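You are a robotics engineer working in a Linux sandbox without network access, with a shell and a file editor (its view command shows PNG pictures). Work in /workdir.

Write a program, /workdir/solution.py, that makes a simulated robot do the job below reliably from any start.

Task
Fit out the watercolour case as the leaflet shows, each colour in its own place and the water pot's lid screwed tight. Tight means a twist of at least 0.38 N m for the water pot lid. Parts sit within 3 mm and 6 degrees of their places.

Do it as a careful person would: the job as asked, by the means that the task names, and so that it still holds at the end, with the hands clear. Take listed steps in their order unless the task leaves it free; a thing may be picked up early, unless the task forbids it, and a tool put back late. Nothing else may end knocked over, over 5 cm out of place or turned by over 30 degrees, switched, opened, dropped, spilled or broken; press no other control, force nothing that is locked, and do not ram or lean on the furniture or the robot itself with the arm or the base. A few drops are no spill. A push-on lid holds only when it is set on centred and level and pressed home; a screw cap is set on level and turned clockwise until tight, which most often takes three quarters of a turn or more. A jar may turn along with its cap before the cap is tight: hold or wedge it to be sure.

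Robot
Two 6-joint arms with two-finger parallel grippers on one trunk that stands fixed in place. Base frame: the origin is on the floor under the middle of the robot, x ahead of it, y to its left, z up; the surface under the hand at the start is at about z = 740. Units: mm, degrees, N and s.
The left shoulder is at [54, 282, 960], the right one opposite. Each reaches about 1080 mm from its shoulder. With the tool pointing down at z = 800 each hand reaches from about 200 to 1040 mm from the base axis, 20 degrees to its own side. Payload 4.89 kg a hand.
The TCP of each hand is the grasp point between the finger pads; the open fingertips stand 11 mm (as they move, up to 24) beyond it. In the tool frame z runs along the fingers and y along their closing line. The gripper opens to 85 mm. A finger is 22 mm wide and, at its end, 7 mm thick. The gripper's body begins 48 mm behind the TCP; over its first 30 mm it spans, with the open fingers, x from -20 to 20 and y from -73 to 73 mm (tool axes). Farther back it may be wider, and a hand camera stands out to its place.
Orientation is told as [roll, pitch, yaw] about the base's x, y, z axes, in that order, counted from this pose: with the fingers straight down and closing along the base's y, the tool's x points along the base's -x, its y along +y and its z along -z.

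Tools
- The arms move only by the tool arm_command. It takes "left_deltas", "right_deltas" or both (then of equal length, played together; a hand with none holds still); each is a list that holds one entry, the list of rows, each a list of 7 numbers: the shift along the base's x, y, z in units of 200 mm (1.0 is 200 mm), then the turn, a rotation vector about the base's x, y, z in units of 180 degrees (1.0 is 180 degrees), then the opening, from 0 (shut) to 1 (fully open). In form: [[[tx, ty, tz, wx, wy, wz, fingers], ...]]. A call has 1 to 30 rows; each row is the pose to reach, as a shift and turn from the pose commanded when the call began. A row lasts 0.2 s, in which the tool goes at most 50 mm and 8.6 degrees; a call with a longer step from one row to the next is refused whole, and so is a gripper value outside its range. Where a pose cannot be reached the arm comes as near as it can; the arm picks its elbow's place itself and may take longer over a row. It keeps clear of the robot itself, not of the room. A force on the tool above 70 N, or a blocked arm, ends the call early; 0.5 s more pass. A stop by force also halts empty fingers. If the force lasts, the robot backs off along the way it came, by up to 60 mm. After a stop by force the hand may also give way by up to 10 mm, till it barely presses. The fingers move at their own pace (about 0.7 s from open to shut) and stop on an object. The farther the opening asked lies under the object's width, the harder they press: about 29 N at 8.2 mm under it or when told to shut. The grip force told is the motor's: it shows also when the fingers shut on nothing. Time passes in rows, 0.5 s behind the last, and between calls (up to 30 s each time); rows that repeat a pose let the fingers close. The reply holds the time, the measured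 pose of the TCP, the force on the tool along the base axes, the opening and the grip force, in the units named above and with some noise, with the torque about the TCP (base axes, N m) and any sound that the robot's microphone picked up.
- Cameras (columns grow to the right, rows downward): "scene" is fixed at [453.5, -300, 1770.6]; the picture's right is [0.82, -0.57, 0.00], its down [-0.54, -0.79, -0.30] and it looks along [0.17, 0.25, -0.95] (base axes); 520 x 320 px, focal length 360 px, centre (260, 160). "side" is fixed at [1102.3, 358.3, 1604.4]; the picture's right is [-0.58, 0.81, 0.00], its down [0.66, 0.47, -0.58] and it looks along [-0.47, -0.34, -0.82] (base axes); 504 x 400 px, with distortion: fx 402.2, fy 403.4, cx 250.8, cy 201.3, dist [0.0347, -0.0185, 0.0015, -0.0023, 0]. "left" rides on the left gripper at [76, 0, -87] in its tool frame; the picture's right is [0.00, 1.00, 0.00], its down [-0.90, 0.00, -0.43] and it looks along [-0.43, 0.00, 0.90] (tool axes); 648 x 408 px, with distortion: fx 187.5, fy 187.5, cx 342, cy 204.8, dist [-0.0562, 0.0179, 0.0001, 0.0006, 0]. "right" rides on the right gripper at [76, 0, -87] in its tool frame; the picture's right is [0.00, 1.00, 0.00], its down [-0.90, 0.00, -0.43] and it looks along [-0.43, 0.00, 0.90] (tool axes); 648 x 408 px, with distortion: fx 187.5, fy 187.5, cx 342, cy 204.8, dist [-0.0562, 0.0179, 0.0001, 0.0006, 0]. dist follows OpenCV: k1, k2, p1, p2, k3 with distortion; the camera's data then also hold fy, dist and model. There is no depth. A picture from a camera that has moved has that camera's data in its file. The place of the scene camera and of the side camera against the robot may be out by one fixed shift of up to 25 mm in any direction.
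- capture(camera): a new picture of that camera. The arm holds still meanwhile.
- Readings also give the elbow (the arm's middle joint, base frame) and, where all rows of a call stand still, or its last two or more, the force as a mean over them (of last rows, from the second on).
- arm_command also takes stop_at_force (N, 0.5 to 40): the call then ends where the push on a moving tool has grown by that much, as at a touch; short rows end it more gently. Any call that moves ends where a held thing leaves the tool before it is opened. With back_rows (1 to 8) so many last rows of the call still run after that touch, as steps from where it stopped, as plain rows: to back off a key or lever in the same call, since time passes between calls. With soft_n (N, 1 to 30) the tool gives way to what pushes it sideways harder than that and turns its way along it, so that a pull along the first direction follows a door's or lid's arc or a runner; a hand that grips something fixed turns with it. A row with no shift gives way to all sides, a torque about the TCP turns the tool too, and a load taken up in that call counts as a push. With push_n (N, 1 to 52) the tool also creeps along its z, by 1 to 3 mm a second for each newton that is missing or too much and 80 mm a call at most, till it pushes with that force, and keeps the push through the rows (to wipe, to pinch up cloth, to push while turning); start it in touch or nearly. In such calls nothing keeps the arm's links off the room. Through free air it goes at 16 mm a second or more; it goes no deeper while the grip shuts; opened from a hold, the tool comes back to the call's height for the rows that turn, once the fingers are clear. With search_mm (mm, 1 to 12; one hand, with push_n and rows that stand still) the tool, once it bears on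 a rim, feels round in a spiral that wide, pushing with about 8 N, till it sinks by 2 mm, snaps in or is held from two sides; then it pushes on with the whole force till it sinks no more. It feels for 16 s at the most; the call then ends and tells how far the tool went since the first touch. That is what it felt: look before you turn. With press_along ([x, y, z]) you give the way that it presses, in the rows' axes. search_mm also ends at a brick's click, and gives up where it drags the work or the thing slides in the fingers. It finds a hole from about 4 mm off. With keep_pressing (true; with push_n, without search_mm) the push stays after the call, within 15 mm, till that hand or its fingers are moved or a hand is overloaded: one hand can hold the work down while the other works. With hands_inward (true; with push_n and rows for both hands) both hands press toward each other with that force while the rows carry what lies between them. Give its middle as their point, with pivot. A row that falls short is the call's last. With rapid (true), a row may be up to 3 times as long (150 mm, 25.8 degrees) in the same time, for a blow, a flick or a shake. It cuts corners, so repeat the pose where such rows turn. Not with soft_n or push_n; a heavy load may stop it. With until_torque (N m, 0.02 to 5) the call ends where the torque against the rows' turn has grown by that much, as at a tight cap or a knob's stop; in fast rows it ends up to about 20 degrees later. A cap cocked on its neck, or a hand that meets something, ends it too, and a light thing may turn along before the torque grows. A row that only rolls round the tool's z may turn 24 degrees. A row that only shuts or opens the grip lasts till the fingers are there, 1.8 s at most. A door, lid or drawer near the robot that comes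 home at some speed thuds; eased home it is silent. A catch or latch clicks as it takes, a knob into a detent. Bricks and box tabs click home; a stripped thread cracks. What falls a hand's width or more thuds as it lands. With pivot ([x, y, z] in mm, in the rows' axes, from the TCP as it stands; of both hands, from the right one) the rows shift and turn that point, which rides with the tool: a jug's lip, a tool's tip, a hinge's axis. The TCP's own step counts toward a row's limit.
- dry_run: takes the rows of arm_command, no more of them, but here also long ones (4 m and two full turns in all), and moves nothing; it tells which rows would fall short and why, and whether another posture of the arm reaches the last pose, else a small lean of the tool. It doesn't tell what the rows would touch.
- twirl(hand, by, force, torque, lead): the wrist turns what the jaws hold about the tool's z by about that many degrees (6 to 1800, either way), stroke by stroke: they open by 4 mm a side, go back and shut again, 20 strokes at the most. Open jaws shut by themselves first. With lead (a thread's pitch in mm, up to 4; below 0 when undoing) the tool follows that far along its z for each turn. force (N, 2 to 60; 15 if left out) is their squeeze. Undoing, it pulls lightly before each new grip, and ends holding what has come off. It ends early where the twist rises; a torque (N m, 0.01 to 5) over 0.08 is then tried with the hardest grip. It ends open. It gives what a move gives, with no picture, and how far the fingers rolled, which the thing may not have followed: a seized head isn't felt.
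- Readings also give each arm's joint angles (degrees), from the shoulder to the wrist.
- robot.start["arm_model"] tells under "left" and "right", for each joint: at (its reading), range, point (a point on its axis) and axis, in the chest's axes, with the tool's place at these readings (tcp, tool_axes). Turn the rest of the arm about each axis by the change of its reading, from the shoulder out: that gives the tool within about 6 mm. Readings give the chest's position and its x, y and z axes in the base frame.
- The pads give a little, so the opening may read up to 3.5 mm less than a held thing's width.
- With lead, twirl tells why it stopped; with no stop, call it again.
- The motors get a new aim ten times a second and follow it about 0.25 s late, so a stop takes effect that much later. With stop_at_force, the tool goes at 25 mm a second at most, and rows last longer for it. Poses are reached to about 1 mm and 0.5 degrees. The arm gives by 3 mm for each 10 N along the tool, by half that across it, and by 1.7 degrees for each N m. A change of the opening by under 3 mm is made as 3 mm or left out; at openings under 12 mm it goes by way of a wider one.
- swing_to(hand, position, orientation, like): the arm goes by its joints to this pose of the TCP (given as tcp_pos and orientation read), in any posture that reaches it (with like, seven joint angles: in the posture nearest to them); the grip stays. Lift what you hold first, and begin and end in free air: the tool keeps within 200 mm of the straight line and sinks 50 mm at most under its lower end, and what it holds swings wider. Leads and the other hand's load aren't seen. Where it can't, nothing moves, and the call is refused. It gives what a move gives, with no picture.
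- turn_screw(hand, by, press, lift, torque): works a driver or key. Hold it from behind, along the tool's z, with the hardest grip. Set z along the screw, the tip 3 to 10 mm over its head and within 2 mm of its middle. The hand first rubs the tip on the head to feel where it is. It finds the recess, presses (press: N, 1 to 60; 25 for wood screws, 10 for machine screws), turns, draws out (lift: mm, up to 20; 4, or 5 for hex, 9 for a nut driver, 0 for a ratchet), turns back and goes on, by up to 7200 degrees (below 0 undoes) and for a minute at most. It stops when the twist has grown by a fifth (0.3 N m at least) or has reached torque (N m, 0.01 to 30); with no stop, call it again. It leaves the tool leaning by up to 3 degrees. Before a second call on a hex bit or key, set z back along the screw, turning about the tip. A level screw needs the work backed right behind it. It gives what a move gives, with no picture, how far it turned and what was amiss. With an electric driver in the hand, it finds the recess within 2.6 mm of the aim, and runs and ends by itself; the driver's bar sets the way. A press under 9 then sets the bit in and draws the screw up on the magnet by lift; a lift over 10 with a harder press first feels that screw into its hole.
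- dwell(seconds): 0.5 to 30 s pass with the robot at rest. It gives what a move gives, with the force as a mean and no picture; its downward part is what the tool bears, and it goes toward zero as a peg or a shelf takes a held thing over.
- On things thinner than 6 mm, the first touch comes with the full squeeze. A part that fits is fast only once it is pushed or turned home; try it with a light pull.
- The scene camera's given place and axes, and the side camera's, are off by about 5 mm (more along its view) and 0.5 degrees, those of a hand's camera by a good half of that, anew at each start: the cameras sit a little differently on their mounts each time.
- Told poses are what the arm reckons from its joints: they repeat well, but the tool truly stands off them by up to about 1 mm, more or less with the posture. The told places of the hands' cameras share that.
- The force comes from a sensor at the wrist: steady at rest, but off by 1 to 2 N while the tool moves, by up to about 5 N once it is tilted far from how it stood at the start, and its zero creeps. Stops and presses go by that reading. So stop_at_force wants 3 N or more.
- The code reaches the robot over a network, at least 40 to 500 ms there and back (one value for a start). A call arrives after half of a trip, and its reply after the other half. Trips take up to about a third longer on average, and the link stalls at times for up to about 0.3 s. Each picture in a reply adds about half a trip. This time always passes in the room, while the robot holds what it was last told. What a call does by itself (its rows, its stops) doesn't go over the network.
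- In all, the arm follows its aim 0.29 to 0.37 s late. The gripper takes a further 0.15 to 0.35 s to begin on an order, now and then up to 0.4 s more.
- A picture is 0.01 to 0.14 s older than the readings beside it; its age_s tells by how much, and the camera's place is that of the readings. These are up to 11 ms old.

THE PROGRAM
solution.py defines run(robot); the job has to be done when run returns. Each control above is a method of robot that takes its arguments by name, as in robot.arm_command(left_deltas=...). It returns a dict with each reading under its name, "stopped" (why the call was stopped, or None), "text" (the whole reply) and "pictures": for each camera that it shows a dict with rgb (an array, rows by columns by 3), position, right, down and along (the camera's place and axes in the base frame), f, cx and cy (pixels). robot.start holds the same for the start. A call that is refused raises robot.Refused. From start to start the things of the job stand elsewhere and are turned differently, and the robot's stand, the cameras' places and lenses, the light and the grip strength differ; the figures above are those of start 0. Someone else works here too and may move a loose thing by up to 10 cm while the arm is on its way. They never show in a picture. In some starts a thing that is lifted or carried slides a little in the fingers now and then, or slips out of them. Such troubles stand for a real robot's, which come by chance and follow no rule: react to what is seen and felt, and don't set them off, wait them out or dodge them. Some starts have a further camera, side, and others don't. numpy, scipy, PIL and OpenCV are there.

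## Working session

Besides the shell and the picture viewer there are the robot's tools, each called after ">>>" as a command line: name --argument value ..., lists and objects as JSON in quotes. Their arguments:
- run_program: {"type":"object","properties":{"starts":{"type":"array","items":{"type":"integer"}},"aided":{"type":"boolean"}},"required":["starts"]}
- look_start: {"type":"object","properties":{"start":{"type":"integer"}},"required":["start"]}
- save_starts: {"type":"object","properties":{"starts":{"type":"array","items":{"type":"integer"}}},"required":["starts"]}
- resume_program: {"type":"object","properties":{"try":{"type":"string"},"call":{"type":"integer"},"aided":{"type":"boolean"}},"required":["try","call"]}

Start 0 reads:
t: 0.0
left_tcp_pos: [695.7, 257.0, 1004.2]
left_orientation: [0.0, 0.1, 0.1]
left_force: [0.0, 0.0, 0.0]
left_wrist_torque: [0.0, 0.0, 0.0]
left_width: 85.3
left_grasp_force: 0.0
left_joint angles: [2.6, 22.8, 0.0, 82.7, 105.5, 90.0, 2.7]
left_elbow: [225.0, 406.2, 1351.8]
right_tcp_pos: [597.0, -258.1, 1024.4]
right_orientation: [0.0, 0.0, 0.0]
right_force: [0.0, 0.0, 0.0]
right_wrist_torque: [0.0, 0.0, 0.0]
right_width: 85.3
right_grasp_force: 0.0
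right_joint angles: [3.0, 9.4, 0.0, 97.4, 106.8, 90.0, 2.9]
right_elbow: [129.0, -409.1, 1378.9]
chest position: [-0.1, 0.1, 960.1]
chest axes: [[1.0, 0.0, 0.0], [0.0, 1.0, 0.0], [0.0, 0.0, 1.0]]
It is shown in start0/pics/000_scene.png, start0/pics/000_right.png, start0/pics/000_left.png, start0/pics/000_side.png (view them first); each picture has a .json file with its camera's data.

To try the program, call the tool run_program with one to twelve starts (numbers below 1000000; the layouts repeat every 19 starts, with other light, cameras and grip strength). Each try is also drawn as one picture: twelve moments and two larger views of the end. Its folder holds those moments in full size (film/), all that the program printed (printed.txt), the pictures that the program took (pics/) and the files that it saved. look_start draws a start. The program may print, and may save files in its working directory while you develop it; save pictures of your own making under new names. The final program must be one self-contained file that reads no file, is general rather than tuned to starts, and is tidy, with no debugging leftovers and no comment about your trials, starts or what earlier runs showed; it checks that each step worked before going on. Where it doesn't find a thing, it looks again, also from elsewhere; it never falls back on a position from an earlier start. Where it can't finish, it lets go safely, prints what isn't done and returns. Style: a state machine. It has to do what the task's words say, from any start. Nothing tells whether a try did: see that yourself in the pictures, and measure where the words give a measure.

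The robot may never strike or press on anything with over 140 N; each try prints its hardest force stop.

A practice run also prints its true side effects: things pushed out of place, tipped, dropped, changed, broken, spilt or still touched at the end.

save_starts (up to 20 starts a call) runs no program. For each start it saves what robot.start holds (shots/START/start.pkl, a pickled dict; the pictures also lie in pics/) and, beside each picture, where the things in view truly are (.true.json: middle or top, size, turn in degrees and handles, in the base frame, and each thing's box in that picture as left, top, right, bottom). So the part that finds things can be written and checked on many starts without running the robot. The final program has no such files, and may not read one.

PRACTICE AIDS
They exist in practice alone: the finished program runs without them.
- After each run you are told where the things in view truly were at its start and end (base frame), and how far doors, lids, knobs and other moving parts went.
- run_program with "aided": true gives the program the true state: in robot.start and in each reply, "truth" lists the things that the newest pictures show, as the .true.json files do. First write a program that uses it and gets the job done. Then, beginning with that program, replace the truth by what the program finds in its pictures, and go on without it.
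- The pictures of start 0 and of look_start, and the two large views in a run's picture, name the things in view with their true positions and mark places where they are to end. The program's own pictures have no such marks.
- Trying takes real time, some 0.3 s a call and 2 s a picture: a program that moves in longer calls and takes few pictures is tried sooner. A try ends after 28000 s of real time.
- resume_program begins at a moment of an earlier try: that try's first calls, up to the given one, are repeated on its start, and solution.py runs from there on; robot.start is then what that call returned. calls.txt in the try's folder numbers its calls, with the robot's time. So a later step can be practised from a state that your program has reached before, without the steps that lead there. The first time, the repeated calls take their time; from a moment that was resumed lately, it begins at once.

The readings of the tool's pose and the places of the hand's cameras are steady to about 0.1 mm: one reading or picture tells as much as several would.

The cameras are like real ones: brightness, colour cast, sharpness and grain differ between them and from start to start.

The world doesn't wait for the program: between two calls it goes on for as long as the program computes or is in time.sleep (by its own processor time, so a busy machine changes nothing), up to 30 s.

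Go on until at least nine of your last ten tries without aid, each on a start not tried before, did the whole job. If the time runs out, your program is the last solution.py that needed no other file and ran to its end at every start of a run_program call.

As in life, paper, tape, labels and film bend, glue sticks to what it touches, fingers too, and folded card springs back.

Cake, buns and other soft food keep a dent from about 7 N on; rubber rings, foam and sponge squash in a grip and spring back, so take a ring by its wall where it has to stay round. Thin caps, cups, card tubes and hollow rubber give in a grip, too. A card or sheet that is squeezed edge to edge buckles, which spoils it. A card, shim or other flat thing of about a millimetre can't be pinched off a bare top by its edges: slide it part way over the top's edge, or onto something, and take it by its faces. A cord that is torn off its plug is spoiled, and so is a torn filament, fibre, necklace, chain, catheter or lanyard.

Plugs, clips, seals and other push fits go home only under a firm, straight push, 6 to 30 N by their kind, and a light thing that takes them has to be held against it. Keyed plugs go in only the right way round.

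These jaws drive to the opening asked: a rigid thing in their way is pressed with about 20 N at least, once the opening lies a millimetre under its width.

```bash
cd /workdir; ls -laR . | head -50; cat start0/pics/*.json; nproc; free -g; python3 -c "import cv2,scipy,numpy;print(cv2.__version__,scipy.__version__,numpy.__version__)"
```

```text
.:
total 16
drwxr-xr-x  4 agent agent 4096 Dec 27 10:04 .
drwxr-xr-x 22 root  root  4096 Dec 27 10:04 ..
drwxr-xr-x  2 agent agent 4096 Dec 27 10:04 pics
drwxr-xr-x  3 agent agent 4096 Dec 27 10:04 start0

./pics:
total 8
drwxr-xr-x 2 agent agent 4096 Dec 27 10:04 .
drwxr-xr-x 4 agent agent 4096 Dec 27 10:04 ..

./start0:
total 12
drwxr-xr-x 3 agent agent 4096 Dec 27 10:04 .
drwxr-xr-x 4 agent agent 4096 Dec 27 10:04 ..
drwxr-xr-x 2 agent agent 4096 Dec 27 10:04 pics

./start0/pics:
total 1424
drwxr-xr-x 2 agent agent   4096 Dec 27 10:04 .
drwxr-xr-x 3 agent agent   4096 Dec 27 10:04 ..
-rw-r--r-- 1 agent agent    272 Jan  1  1970 000_left.json
-rw-r--r-- 1 agent agent 393615 Jan  1  1970 000_left.png
-rw-r--r-- 1 agent agent    271 Jan  1  1970 000_right.json
-rw-r--r-- 1 agent agent 416465 Jan  1  1970 000_right.png
-rw-r--r-- 1 agent agent    195 Jan  1  1970 000_scene.json
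-rw-r--r-- 1 agent agent 308235 Jan  1  1970 000_scene.png
-rw-r--r-- 1 agent agent    274 Jan  1  1970 000_side.json
-rw-r--r-- 1 agent agent 304922 Jan  1  1970 000_side.png
{"position": [619.8, 256.6, 1091.4], "right": [-0.0018, 1.0, -0.0001], "down": [0.9036, 0.0017, 0.4282], "along": [0.4282, 0.0007, -0.9036], "f": 187.5, "cx": 342.0, "cy": 204.8, "fy": 187.5, "dist": [-0.0562, 0.0179, 0.0001, 0.0006, 0], "model": "radial", "age_s": 0.115}{"position": [521.2, -258.3, 1111.0], "right": [-0.0011, 1.0, -0.0001], "down": [0.903, 0.0011, 0.4295], "along": [0.4295, 0.0004, -0.903], "f": 187.5, "cx": 342.0, "cy": 204.8, "fy": 187.5, "dist": [-0.0562, 0.0179, 0.0001, 0.0006, 0], "model": "radial", "age_s": 0.137}{"position": [453.5, -300.0, 1770.6], "right": [0.8245, -0.5659, 0.0], "down": [-0.54, -0.7868, -0.2989], "along": [0.1691, 0.2464, -0.9543], "f": 360.2, "cx": 260.0, "cy": 160.0, "age_s": 0.131}{"position": [1102.3, 358.3, 1604.4], "right": [-0.5808, 0.814, 0.0], "down": [0.6639, 0.4737, -0.5786], "along": [-0.471, -0.3361, -0.8156], "f": 402.2, "cx": 250.8, "cy": 201.3, "fy": 403.4, "dist": [0.0347, -0.0185, 0.0015, -0.0023, 0], "model": "radial", "age_s": 0.124}2
               total        used        free      shared  buff/cache   available
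Mem:               3           0           3           0           0           3
Swap:              0           0           0
4.12.0 1.16.1 2.3.5
```

View /workdir/start0/pics/000_scene.png

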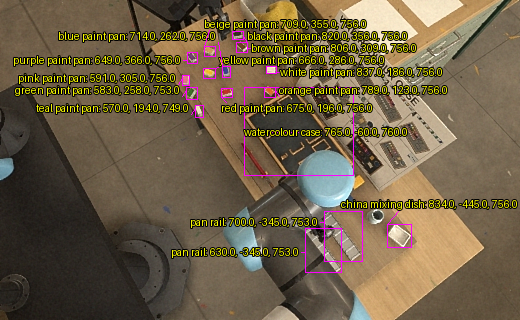

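View /workdir/start0/pics/000_right.png

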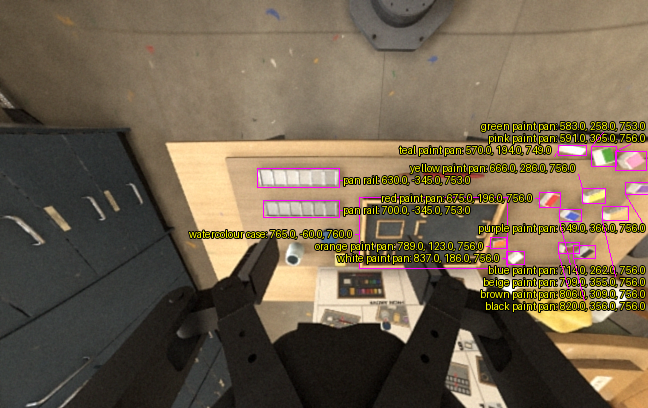

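View /workdir/start0/pics/000_left.png

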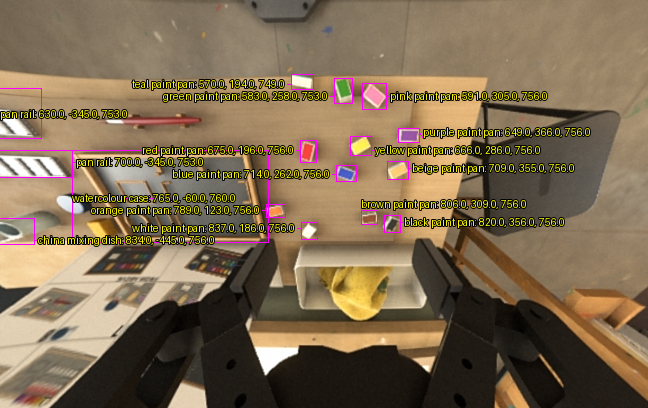

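View /workdir/start0/pics/000_side.png

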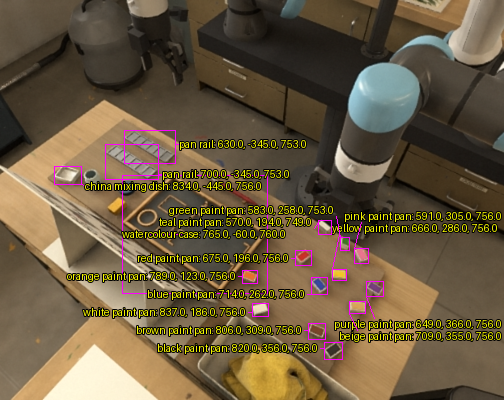

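>>> save_starts --starts '[0,1,2,3,4,5,6,7,8,9,10,11,12,13,14,15,16,17,18]'

```text
shots/0: start.pkl, pics/000_scene.true.json, pics/000_right.true.json, pics/000_left.true.json, pics/000_side.true.json
shots/1: start.pkl, pics/000_scene.true.json, pics/000_right.true.json, pics/000_left.true.json, pics/000_side.true.json
shots/2: start.pkl, pics/000_scene.true.json, pics/000_right.true.json, pics/000_left.true.json, pics/000_side.true.json
shots/3: start.pkl, pics/000_scene.true.json, pics/000_right.true.json, pics/000_left.true.json, pics/000_side.true.json
shots/4: start.pkl, pics/000_scene.true.json, pics/000_right.true.json, pics/000_left.true.json, pics/000_side.true.json
shots/5: start.pkl, pics/000_scene.true.json, pics/000_right.true.json, pics/000_left.true.json, pics/000_side.true.json
shots/6: start.pkl, pics/000_scene.true.json, pics/000_right.true.json, pics/000_left.true.json, pics/000_side.true.json
shots/7: start.pkl, pics/000_scene.true.json, pics/000_right.true.json, pics/000_left.true.json, pics/000_side.true.json
shots/8: start.pkl, pics/000_scene.true.json, pics/000_right.true.json, pics/000_left.true.json, pics/000_side.true.json
shots/9: start.pkl, pics/000_scene.true.json, pics/000_right.true.json, pics/000_left.true.json, pics/000_side.true.json
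shots/10: start.pkl, pics/000_scene.true.json, pics/000_right.true.json, pics/000_left.true.json, pics/000_side.true.json
shots/11: start.pkl, pics/000_scene.true.json, pics/000_right.true.json, pics/000_left.true.json, pics/000_side.true.json
shots/12: start.pkl, pics/000_scene.true.json, pics/000_right.true.json, pics/000_left.true.json, pics/000_side.true.json
shots/13: start.pkl, pics/000_scene.true.json, pics/000_right.true.json, pics/000_left.true.json, pics/000_side.true.json
shots/14: start.pkl, pics/000_scene.true.json, pics/000_right.true.json, pics/000_left.true.json, pics/000_side.true.json
shots/15: start.pkl, pics/000_scene.true.json, pics/000_right.true.json, pics/000_left.true.json, pics/000_side.true.json
shots/16: start.pkl, pics/000_scene.true.json, pics/000_right.true.json, pics/000_left.true.json, pics/000_side.true.json
shots/17: start.pkl, pics/000_scene.true.json, pics/000_right.true.json, pics/000_left.true.json, pics/000_side.true.json
shots/18: start.pkl, pics/000_scene.true.json, pics/000_right.true.json, pics/000_left.true.json, pics/000_side.true.json
```

```bash
cd /workdir; ls -la shots/0 shots/0/pics; cat shots/0/pics/000_scene.true.json; echo; cat shots/0/pics/000_left.true.json; echo; python3 -c "
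import pickle
s=pickle.load(open('shots/0/start.pkl','rb'))
for k,v in s.items():
    if k=='pictures':
        for c,p in v.items(): print(c,{a:(b if a!='rgb' else b.shape) for a,b in p.items()})
    else: print(k,':',v)
"
```

```text
shots/0:
total 2648
drwxr-xr-x  3 agent agent    4096 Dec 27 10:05 .
drwxr-xr-x 21 agent agent    4096 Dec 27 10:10 ..
drwxr-xr-x  2 agent agent    4096 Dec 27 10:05 pics
-rw-r--r--  1 agent agent 2695598 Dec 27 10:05 start.pkl

shots/0/pics:
total 1412
drwxr-xr-x 2 agent agent   4096 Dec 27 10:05 .
drwxr-xr-x 3 agent agent   4096 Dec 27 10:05 ..
-rw-r--r-- 1 agent agent    272 Jan  1  1970 000_left.json
-rw-r--r-- 1 agent agent 383112 Jan  1  1970 000_left.png
-rw-r--r-- 1 agent agent   2797 Jan  1  1970 000_left.true.json
-rw-r--r-- 1 agent agent    271 Jan  1  1970 000_right.json
-rw-r--r-- 1 agent agent 416178 Jan  1  1970 000_right.png
-rw-r--r-- 1 agent agent   2776 Jan  1  1970 000_right.true.json
-rw-r--r-- 1 agent agent    195 Jan  1  1970 000_scene.json
-rw-r--r-- 1 agent agent 306332 Jan  1  1970 000_scene.png
-rw-r--r-- 1 agent agent   2782 Jan  1  1970 000_scene.true.json
-rw-r--r-- 1 agent agent    274 Jan  1  1970 000_side.json
-rw-r--r-- 1 agent agent 292693 Jan  1  1970 000_side.png
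-rw-r--r-- 1 agent agent   2803 Jan  1  1970 000_side.true.json
{"time_s": 0.0, "things": [{"name": "watercolour case", "centre": [765.0, -60.0, 760.0], "size": [306.0, 184.0, 22.0], "yaw": -90.0, "tilt": 0, "foot_top_z": [749.0, 771.0], "box": [244, 87, 353, 175]}, {"name": "pan rail", "centre": [630.0, -345.0, 753.0], "size": [161.0, 37.0, 8.0], "yaw": -90.0, "tilt": 0, "foot_top_z": [749.0, 757.0], "box": [305, 228, 341, 272]}, {"name": "white paint pan", "centre": [837.0, 186.0, 756.0], "size": [19.0, 30.0, 14.0], "yaw": 53.0, "tilt": 0, "foot_top_z": [749.0, 763.0], "box": [266, 66, 276, 73]}, {"name": "yellow paint pan", "centre": [666.0, 286.0, 756.0], "size": [19.0, 30.0, 14.0], "yaw": 30.0, "tilt": 0, "foot_top_z": [749.0, 763.0], "box": [203, 68, 215, 78]}, {"name": "orange paint pan", "centre": [789.0, 123.0, 756.0], "size": [19.0, 30.0, 14.0], "yaw": -166.0, "tilt": 0, "foot_top_z": [749.0, 763.0], "box": [264, 87, 275, 97]}, {"name": "red paint pan", "centre": [675.0, 196.0, 756.0], "size": [19.0, 30.0, 14.0], "yaw": -107.0, "tilt": 0, "foot_top_z": [749.0, 763.0], "box": [221, 88, 232, 97]}, {"name": "pink paint pan", "centre": [591.0, 305.0, 756.0], "size": [19.0, 30.0, 14.0], "yaw": -35.0, "tilt": 0, "foot_top_z": [749.0, 763.0], "box": [182, 75, 189, 85]}, {"name": "purple paint pan", "centre": [649.0, 366.0, 756.0], "size": [19.0, 30.0, 14.0], "yaw": -180.0, "tilt": 0, "foot_top_z": [749.0, 763.0], "box": [187, 52, 197, 63]}, {"name": "pan rail", "centre": [700.0, -345.0, 753.0], "size": [161.0, 37.0, 8.0], "yaw": -90.0, "tilt": 0, "foot_top_z": [749.0, 757.0], "box": [324, 211, 362, 261]}, {"name": "blue paint pan", "centre": [714.0, 262.0, 756.0], "size": [19.0, 30.0, 14.0], "yaw": 160.0, "tilt": 0, "foot_top_z": [749.0, 763.0], "box": [222, 66, 230,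 77]}, {"name": "teal paint pan", "centre": [570.0, 194.0, 749.0], "size": [19.0, 30.0, 14.0], "yaw": 118.0, "tilt": 90, "foot_top_z": [740.0, 759.0], "box": [195, 105, 203, 117]}, {"name": "green paint pan", "centre": [583.0, 258.0, 753.0], "size": [19.0, 30.0, 14.0], "yaw": 105.0, "tilt": 27, "foot_top_z": [739.0, 767.0], "box": [186, 87, 197, 99]}, {"name": "beige paint pan", "centre": [709.0, 355.0, 756.0], "size": [19.0, 30.0, 14.0], "yaw": -151.0, "tilt": 0, "foot_top_z": [749.0, 763.0], "box": [204, 46, 215, 56]}, {"name": "brown paint pan", "centre": [806.0, 309.0, 756.0], "size": [19.0, 30.0, 14.0], "yaw": 12.0, "tilt": 0, "foot_top_z": [749.0, 763.0], "box": [236, 42, 247, 52]}, {"name": "black paint pan", "centre": [820.0, 356.0, 756.0], "size": [19.0, 30.0, 14.0], "yaw": 68.0, "tilt": 0, "foot_top_z": [749.0, 763.0], "box": [232, 31, 243, 39]}, {"name": "china mixing dish", "centre": [834.0, -445.0, 756.0], "size": [52.0, 40.0, 15.0], "yaw": -73.0, "tilt": 0, "foot_top_z": [749.0, 764.0], "box": [387, 224, 411, 247]}]}
{"time_s": 0.0, "things": [{"name": "watercolour case", "centre": [765.0, -60.0, 760.0], "size": [306.0, 184.0, 22.0], "yaw": -90.0, "tilt": 0, "foot_top_z": [749.0, 771.0], "box": [72, 150, 268, 242]}, {"name": "pan rail", "centre": [630.0, -345.0, 753.0], "size": [161.0, 37.0, 8.0], "yaw": -90.0, "tilt": 0, "foot_top_z": [749.0, 757.0], "box": [-190, 88, 41, 138]}, {"name": "white paint pan", "centre": [837.0, 186.0, 756.0], "size": [19.0, 30.0, 14.0], "yaw": 53.0, "tilt": 0, "foot_top_z": [749.0, 763.0], "box": [301, 222, 317, 239]}, {"name": "yellow paint pan", "centre": [666.0, 286.0, 756.0], "size": [19.0, 30.0, 14.0], "yaw": 30.0, "tilt": 0, "foot_top_z": [749.0, 763.0], "box": [350, 136, 371, 155]}, {"name": "orange paint pan", "centre":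 [789.0, 123.0, 756.0], "size": [19.0, 30.0, 14.0], "yaw": -166.0, "tilt": 0, "foot_top_z": [749.0, 763.0], "box": [266, 204, 285, 217]}, {"name": "red paint pan", "centre": [675.0, 196.0, 756.0], "size": [19.0, 30.0, 14.0], "yaw": -107.0, "tilt": 0, "foot_top_z": [749.0, 763.0], "box": [300, 140, 316, 162]}, {"name": "pink paint pan", "centre": [591.0, 305.0, 756.0], "size": [19.0, 30.0, 14.0], "yaw": -35.0, "tilt": 0, "foot_top_z": [749.0, 763.0], "box": [362, 83, 386, 109]}, {"name": "purple paint pan", "centre": [649.0, 366.0, 756.0], "size": [19.0, 30.0, 14.0], "yaw": -180.0, "tilt": 0, "foot_top_z": [749.0, 763.0], "box": [398, 128, 419, 142]}, {"name": "pan rail", "centre": [700.0, -345.0, 753.0], "size": [161.0, 37.0, 8.0], "yaw": -90.0, "tilt": 0, "foot_top_z": [749.0, 757.0], "box": [-88, 150, 72, 177]}, {"name": "blue paint pan", "centre": [714.0, 262.0, 756.0], "size": [19.0, 30.0, 14.0], "yaw": 160.0, "tilt": 0, "foot_top_z": [749.0, 763.0], "box": [336, 165, 356, 181]}, {"name": "teal paint pan", "centre": [570.0, 194.0, 749.0], "size": [19.0, 30.0, 14.0], "yaw": 118.0, "tilt": 90, "foot_top_z": [740.0, 759.0], "box": [291, 74, 313, 89]}, {"name": "green paint pan", "centre": [583.0, 258.0, 753.0], "size": [19.0, 30.0, 14.0], "yaw": 105.0, "tilt": 27, "foot_top_z": [739.0, 767.0], "box": [334, 78, 352, 103]}, {"name": "beige paint pan", "centre": [709.0, 355.0, 756.0], "size": [19.0, 30.0, 14.0], "yaw": -151.0, "tilt": 0, "foot_top_z": [749.0, 763.0], "box": [387, 161, 408, 179]}, {"name": "brown paint pan", "centre": [806.0, 309.0, 756.0], "size": [19.0, 30.0, 14.0], "yaw": 12.0, "tilt": 0, "foot_top_z": [749.0, 763.0], "box": [361, 210, 377, 224]}, {"name": "black paint pan", "centre": [820.0, 356.0, 756.0], "size": [19.0, 30.0, 14.0], "yaw": 68.0, "tilt":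 0, "foot_top_z": [749.0, 763.0], "box": [384, 215, 400, 232]}, {"name": "china mixing dish", "centre": [834.0, -445.0, 756.0], "size": [52.0, 40.0, 15.0], "yaw": -73.0, "tilt": 0, "foot_top_z": [749.0, 764.0], "box": [-30, 218, 34, 244]}]}
stopped : None
text : t: 0.0
left_tcp_pos: [695.7, 257.0, 1004.2]
left_orientation: [0.0, 0.1, 0.1]
left_force: [0.0, 0.0, 0.0]
left_wrist_torque: [0.0, 0.0, 0.0]
left_width: 85.3
left_grasp_force: 0.0
left_joint angles: [2.6, 22.8, 0.0, 82.7, 105.5, 90.0, 2.7]
left_elbow: [225.0, 406.2, 1351.8]
right_tcp_pos: [597.0, -258.1, 1024.4]
right_orientation: [0.0, 0.0, 0.0]
right_force: [0.0, 0.0, 0.0]
right_wrist_torque: [0.0, 0.0, 0.0]
right_width: 85.3
right_grasp_force: 0.0
right_joint angles: [3.0, 9.4, 0.0, 97.4, 106.8, 90.0, 2.9]
right_elbow: [129.0, -409.1, 1378.9]
chest position: [-0.1, 0.1, 960.1]
chest axes: [[1.0, 0.0, 0.0], [0.0, 1.0, 0.0], [0.0, 0.0, 1.0]]
t : 0.0
left_tcp_pos : [695.7, 257.0, 1004.2]
left_orientation : [0.0, 0.1, 0.1]
left_force : [0.0, 0.0, 0.0]
left_wrist_torque : [0.0, 0.0, 0.0]
left_width : 85.3
left_grasp_force : 0.0
left_joint angles : [2.6, 22.8, 0.0, 82.7, 105.5, 90.0, 2.7]
left_elbow : [225.0, 406.2, 1351.8]
right_tcp_pos : [597.0, -258.1, 1024.4]
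right_orientation : [0.0, 0.0, 0.0]
right_force : [0.0, 0.0, 0.0]
right_wrist_torque : [0.0, 0.0, 0.0]
right_width : 85.3
right_grasp_force : 0.0
right_joint angles : [3.0, 9.4, 0.0, 97.4, 106.8, 90.0, 2.9]
right_elbow : [129.0, -409.1, 1378.9]
chest position : [-0.1, 0.1, 960.1]
chest axes : [[1.0, 0.0, 0.0], [0.0, 1.0, 0.0], [0.0, 0.0, 1.0]]
scene {'position': array([ 453.5, -300. , 1770.6]), 'right': array([ 0.8245, -0.5659,  0.    ]), 'down': array([-0.54  , -0.7868, -0.2989]), 'along': array([ 0.1691,  0.2464, -0.9543]), 'f': 360.2, 'cx': 260.0, 'cy': 160.0, 'age_s': 0.131, 'rgb': (320, 520, 3)}
right {'position': array([ 521.2, -258.3, 1111. ]), 'right': array([-1.1e-03,  1.0e+00, -1.0e-04]), 'down': array([0.903 , 0.0011, 0.4295]), 'along': array([ 4.295e-01,  4.000e-04, -9.030e-01]), 'f': 187.5, 'cx': 342.0, 'cy': 204.8, 'fy': 187.5, 'dist': array([-0.0562,  0.0179,  0.0001,  0.0006,  0.    ]), 'model': 'radial', 'age_s': 0.137, 'rgb': (408, 648, 3)}
left {'position': array([ 619.8,  256.6, 1091.4]), 'right': array([-1.8e-03,  1.0e+00, -1.0e-04]), 'down': array([0.9036, 0.0017, 0.4282]), 'along': array([ 4.282e-01,  7.000e-04, -9.036e-01]), 'f': 187.5, 'cx': 342.0, 'cy': 204.8, 'fy': 187.5, 'dist': array([-0.0562,  0.0179,  0.0001,  0.0006,  0.    ]), 'model': 'radial', 'age_s': 0.115, 'rgb': (408, 648, 3)}
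side {'position': array([1102.3,  358.3, 1604.4]), 'right': array([-0.5808,  0.814 ,  0.    ]), 'down': array([ 0.6639,  0.4737, -0.5786]), 'along': array([-0.471 , -0.3361, -0.8156]), 'f': 402.2, 'cx': 250.8, 'cy': 201.3, 'fy': 403.4, 'dist': array([ 0.0347, -0.0185,  0.0015, -0.0023,  0.    ]), 'model': 'radial', 'age_s': 0.124, 'rgb': (400, 504, 3)}
arm_model : {'left': {'at': [2.59, 22.85, 0.0, 82.72, 105.51, 89.98, 2.67], 'range': [[-170.0, 170.0], [-95.0, 112.0], [0.0, 0.0], [2.0, 164.0], [-66.0, 273.0], [-170.0, 170.0], [-175.0, 175.0]], 'point': [[60.0, 420.0, 0.0], [53.8, 282.1, 0.0], [53.8, 282.1, 0.0], [224.5, 405.6, 391.7], [601.8, 388.5, 286.5], [596.0, 261.6, 286.5], [695.8, 257.1, 186.4]], 'axis': [[0.0, 0.0, -1.0], [0.0452, 0.999, 0.0], [0.0, 0.0, 0.0], [0.0452, 0.999, 0.0], [-0.0452, -0.999, 0.0], [0.999, -0.0452, -0.0011], [0.0011, 0.0003, 1.0]], 'slides': [False, False, False, False, False, False, False], 'tcp': [695.7, 257.0, 44.3], 'tool_axes': [[-1.0, -0.0013, 0.0011], [-0.0013, 1.0, -0.0003], [-0.0011, -0.0003, -1.0]]}, 'right': {'at': [2.97, 9.37, 0.0, 97.37, 106.76, 90.01, 2.94], 'range': [[-170.0, 170.0], [-95.0, 112.0], [0.0, 0.0], [2.0, 164.0], [-66.0, 273.0], [-170.0, 170.0], [-175.0, 175.0]], 'point': [[60.0, -420.0, 0.0], [52.9, -282.2, 0.0], [52.9, -282.2, 0.0], [128.7, -409.4, 419.3], [503.6, -390.0, 306.4], [497.0, -263.2, 306.4], [596.9, -258.0, 206.5]], 'axis': [[0.0, 0.0, 1.0], [-0.0518, 0.9987, 0.0], [0.0, 0.0, 0.0], [-0.0518, 0.9987, 0.0], [0.0518, -0.9987, 0.0], [-0.9987, -0.0518, -0.0004], [0.0004, -0.0002, -1.0]], 'slides': [False, False, False, False, False, False, False], 'tcp': [597.0, -258.0, 64.4], 'tool_axes': [[-1.0, -0.0004, -0.0004], [-0.0004, 1.0, -0.0002], [0.0004, -0.0002, -1.0]]}}
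```

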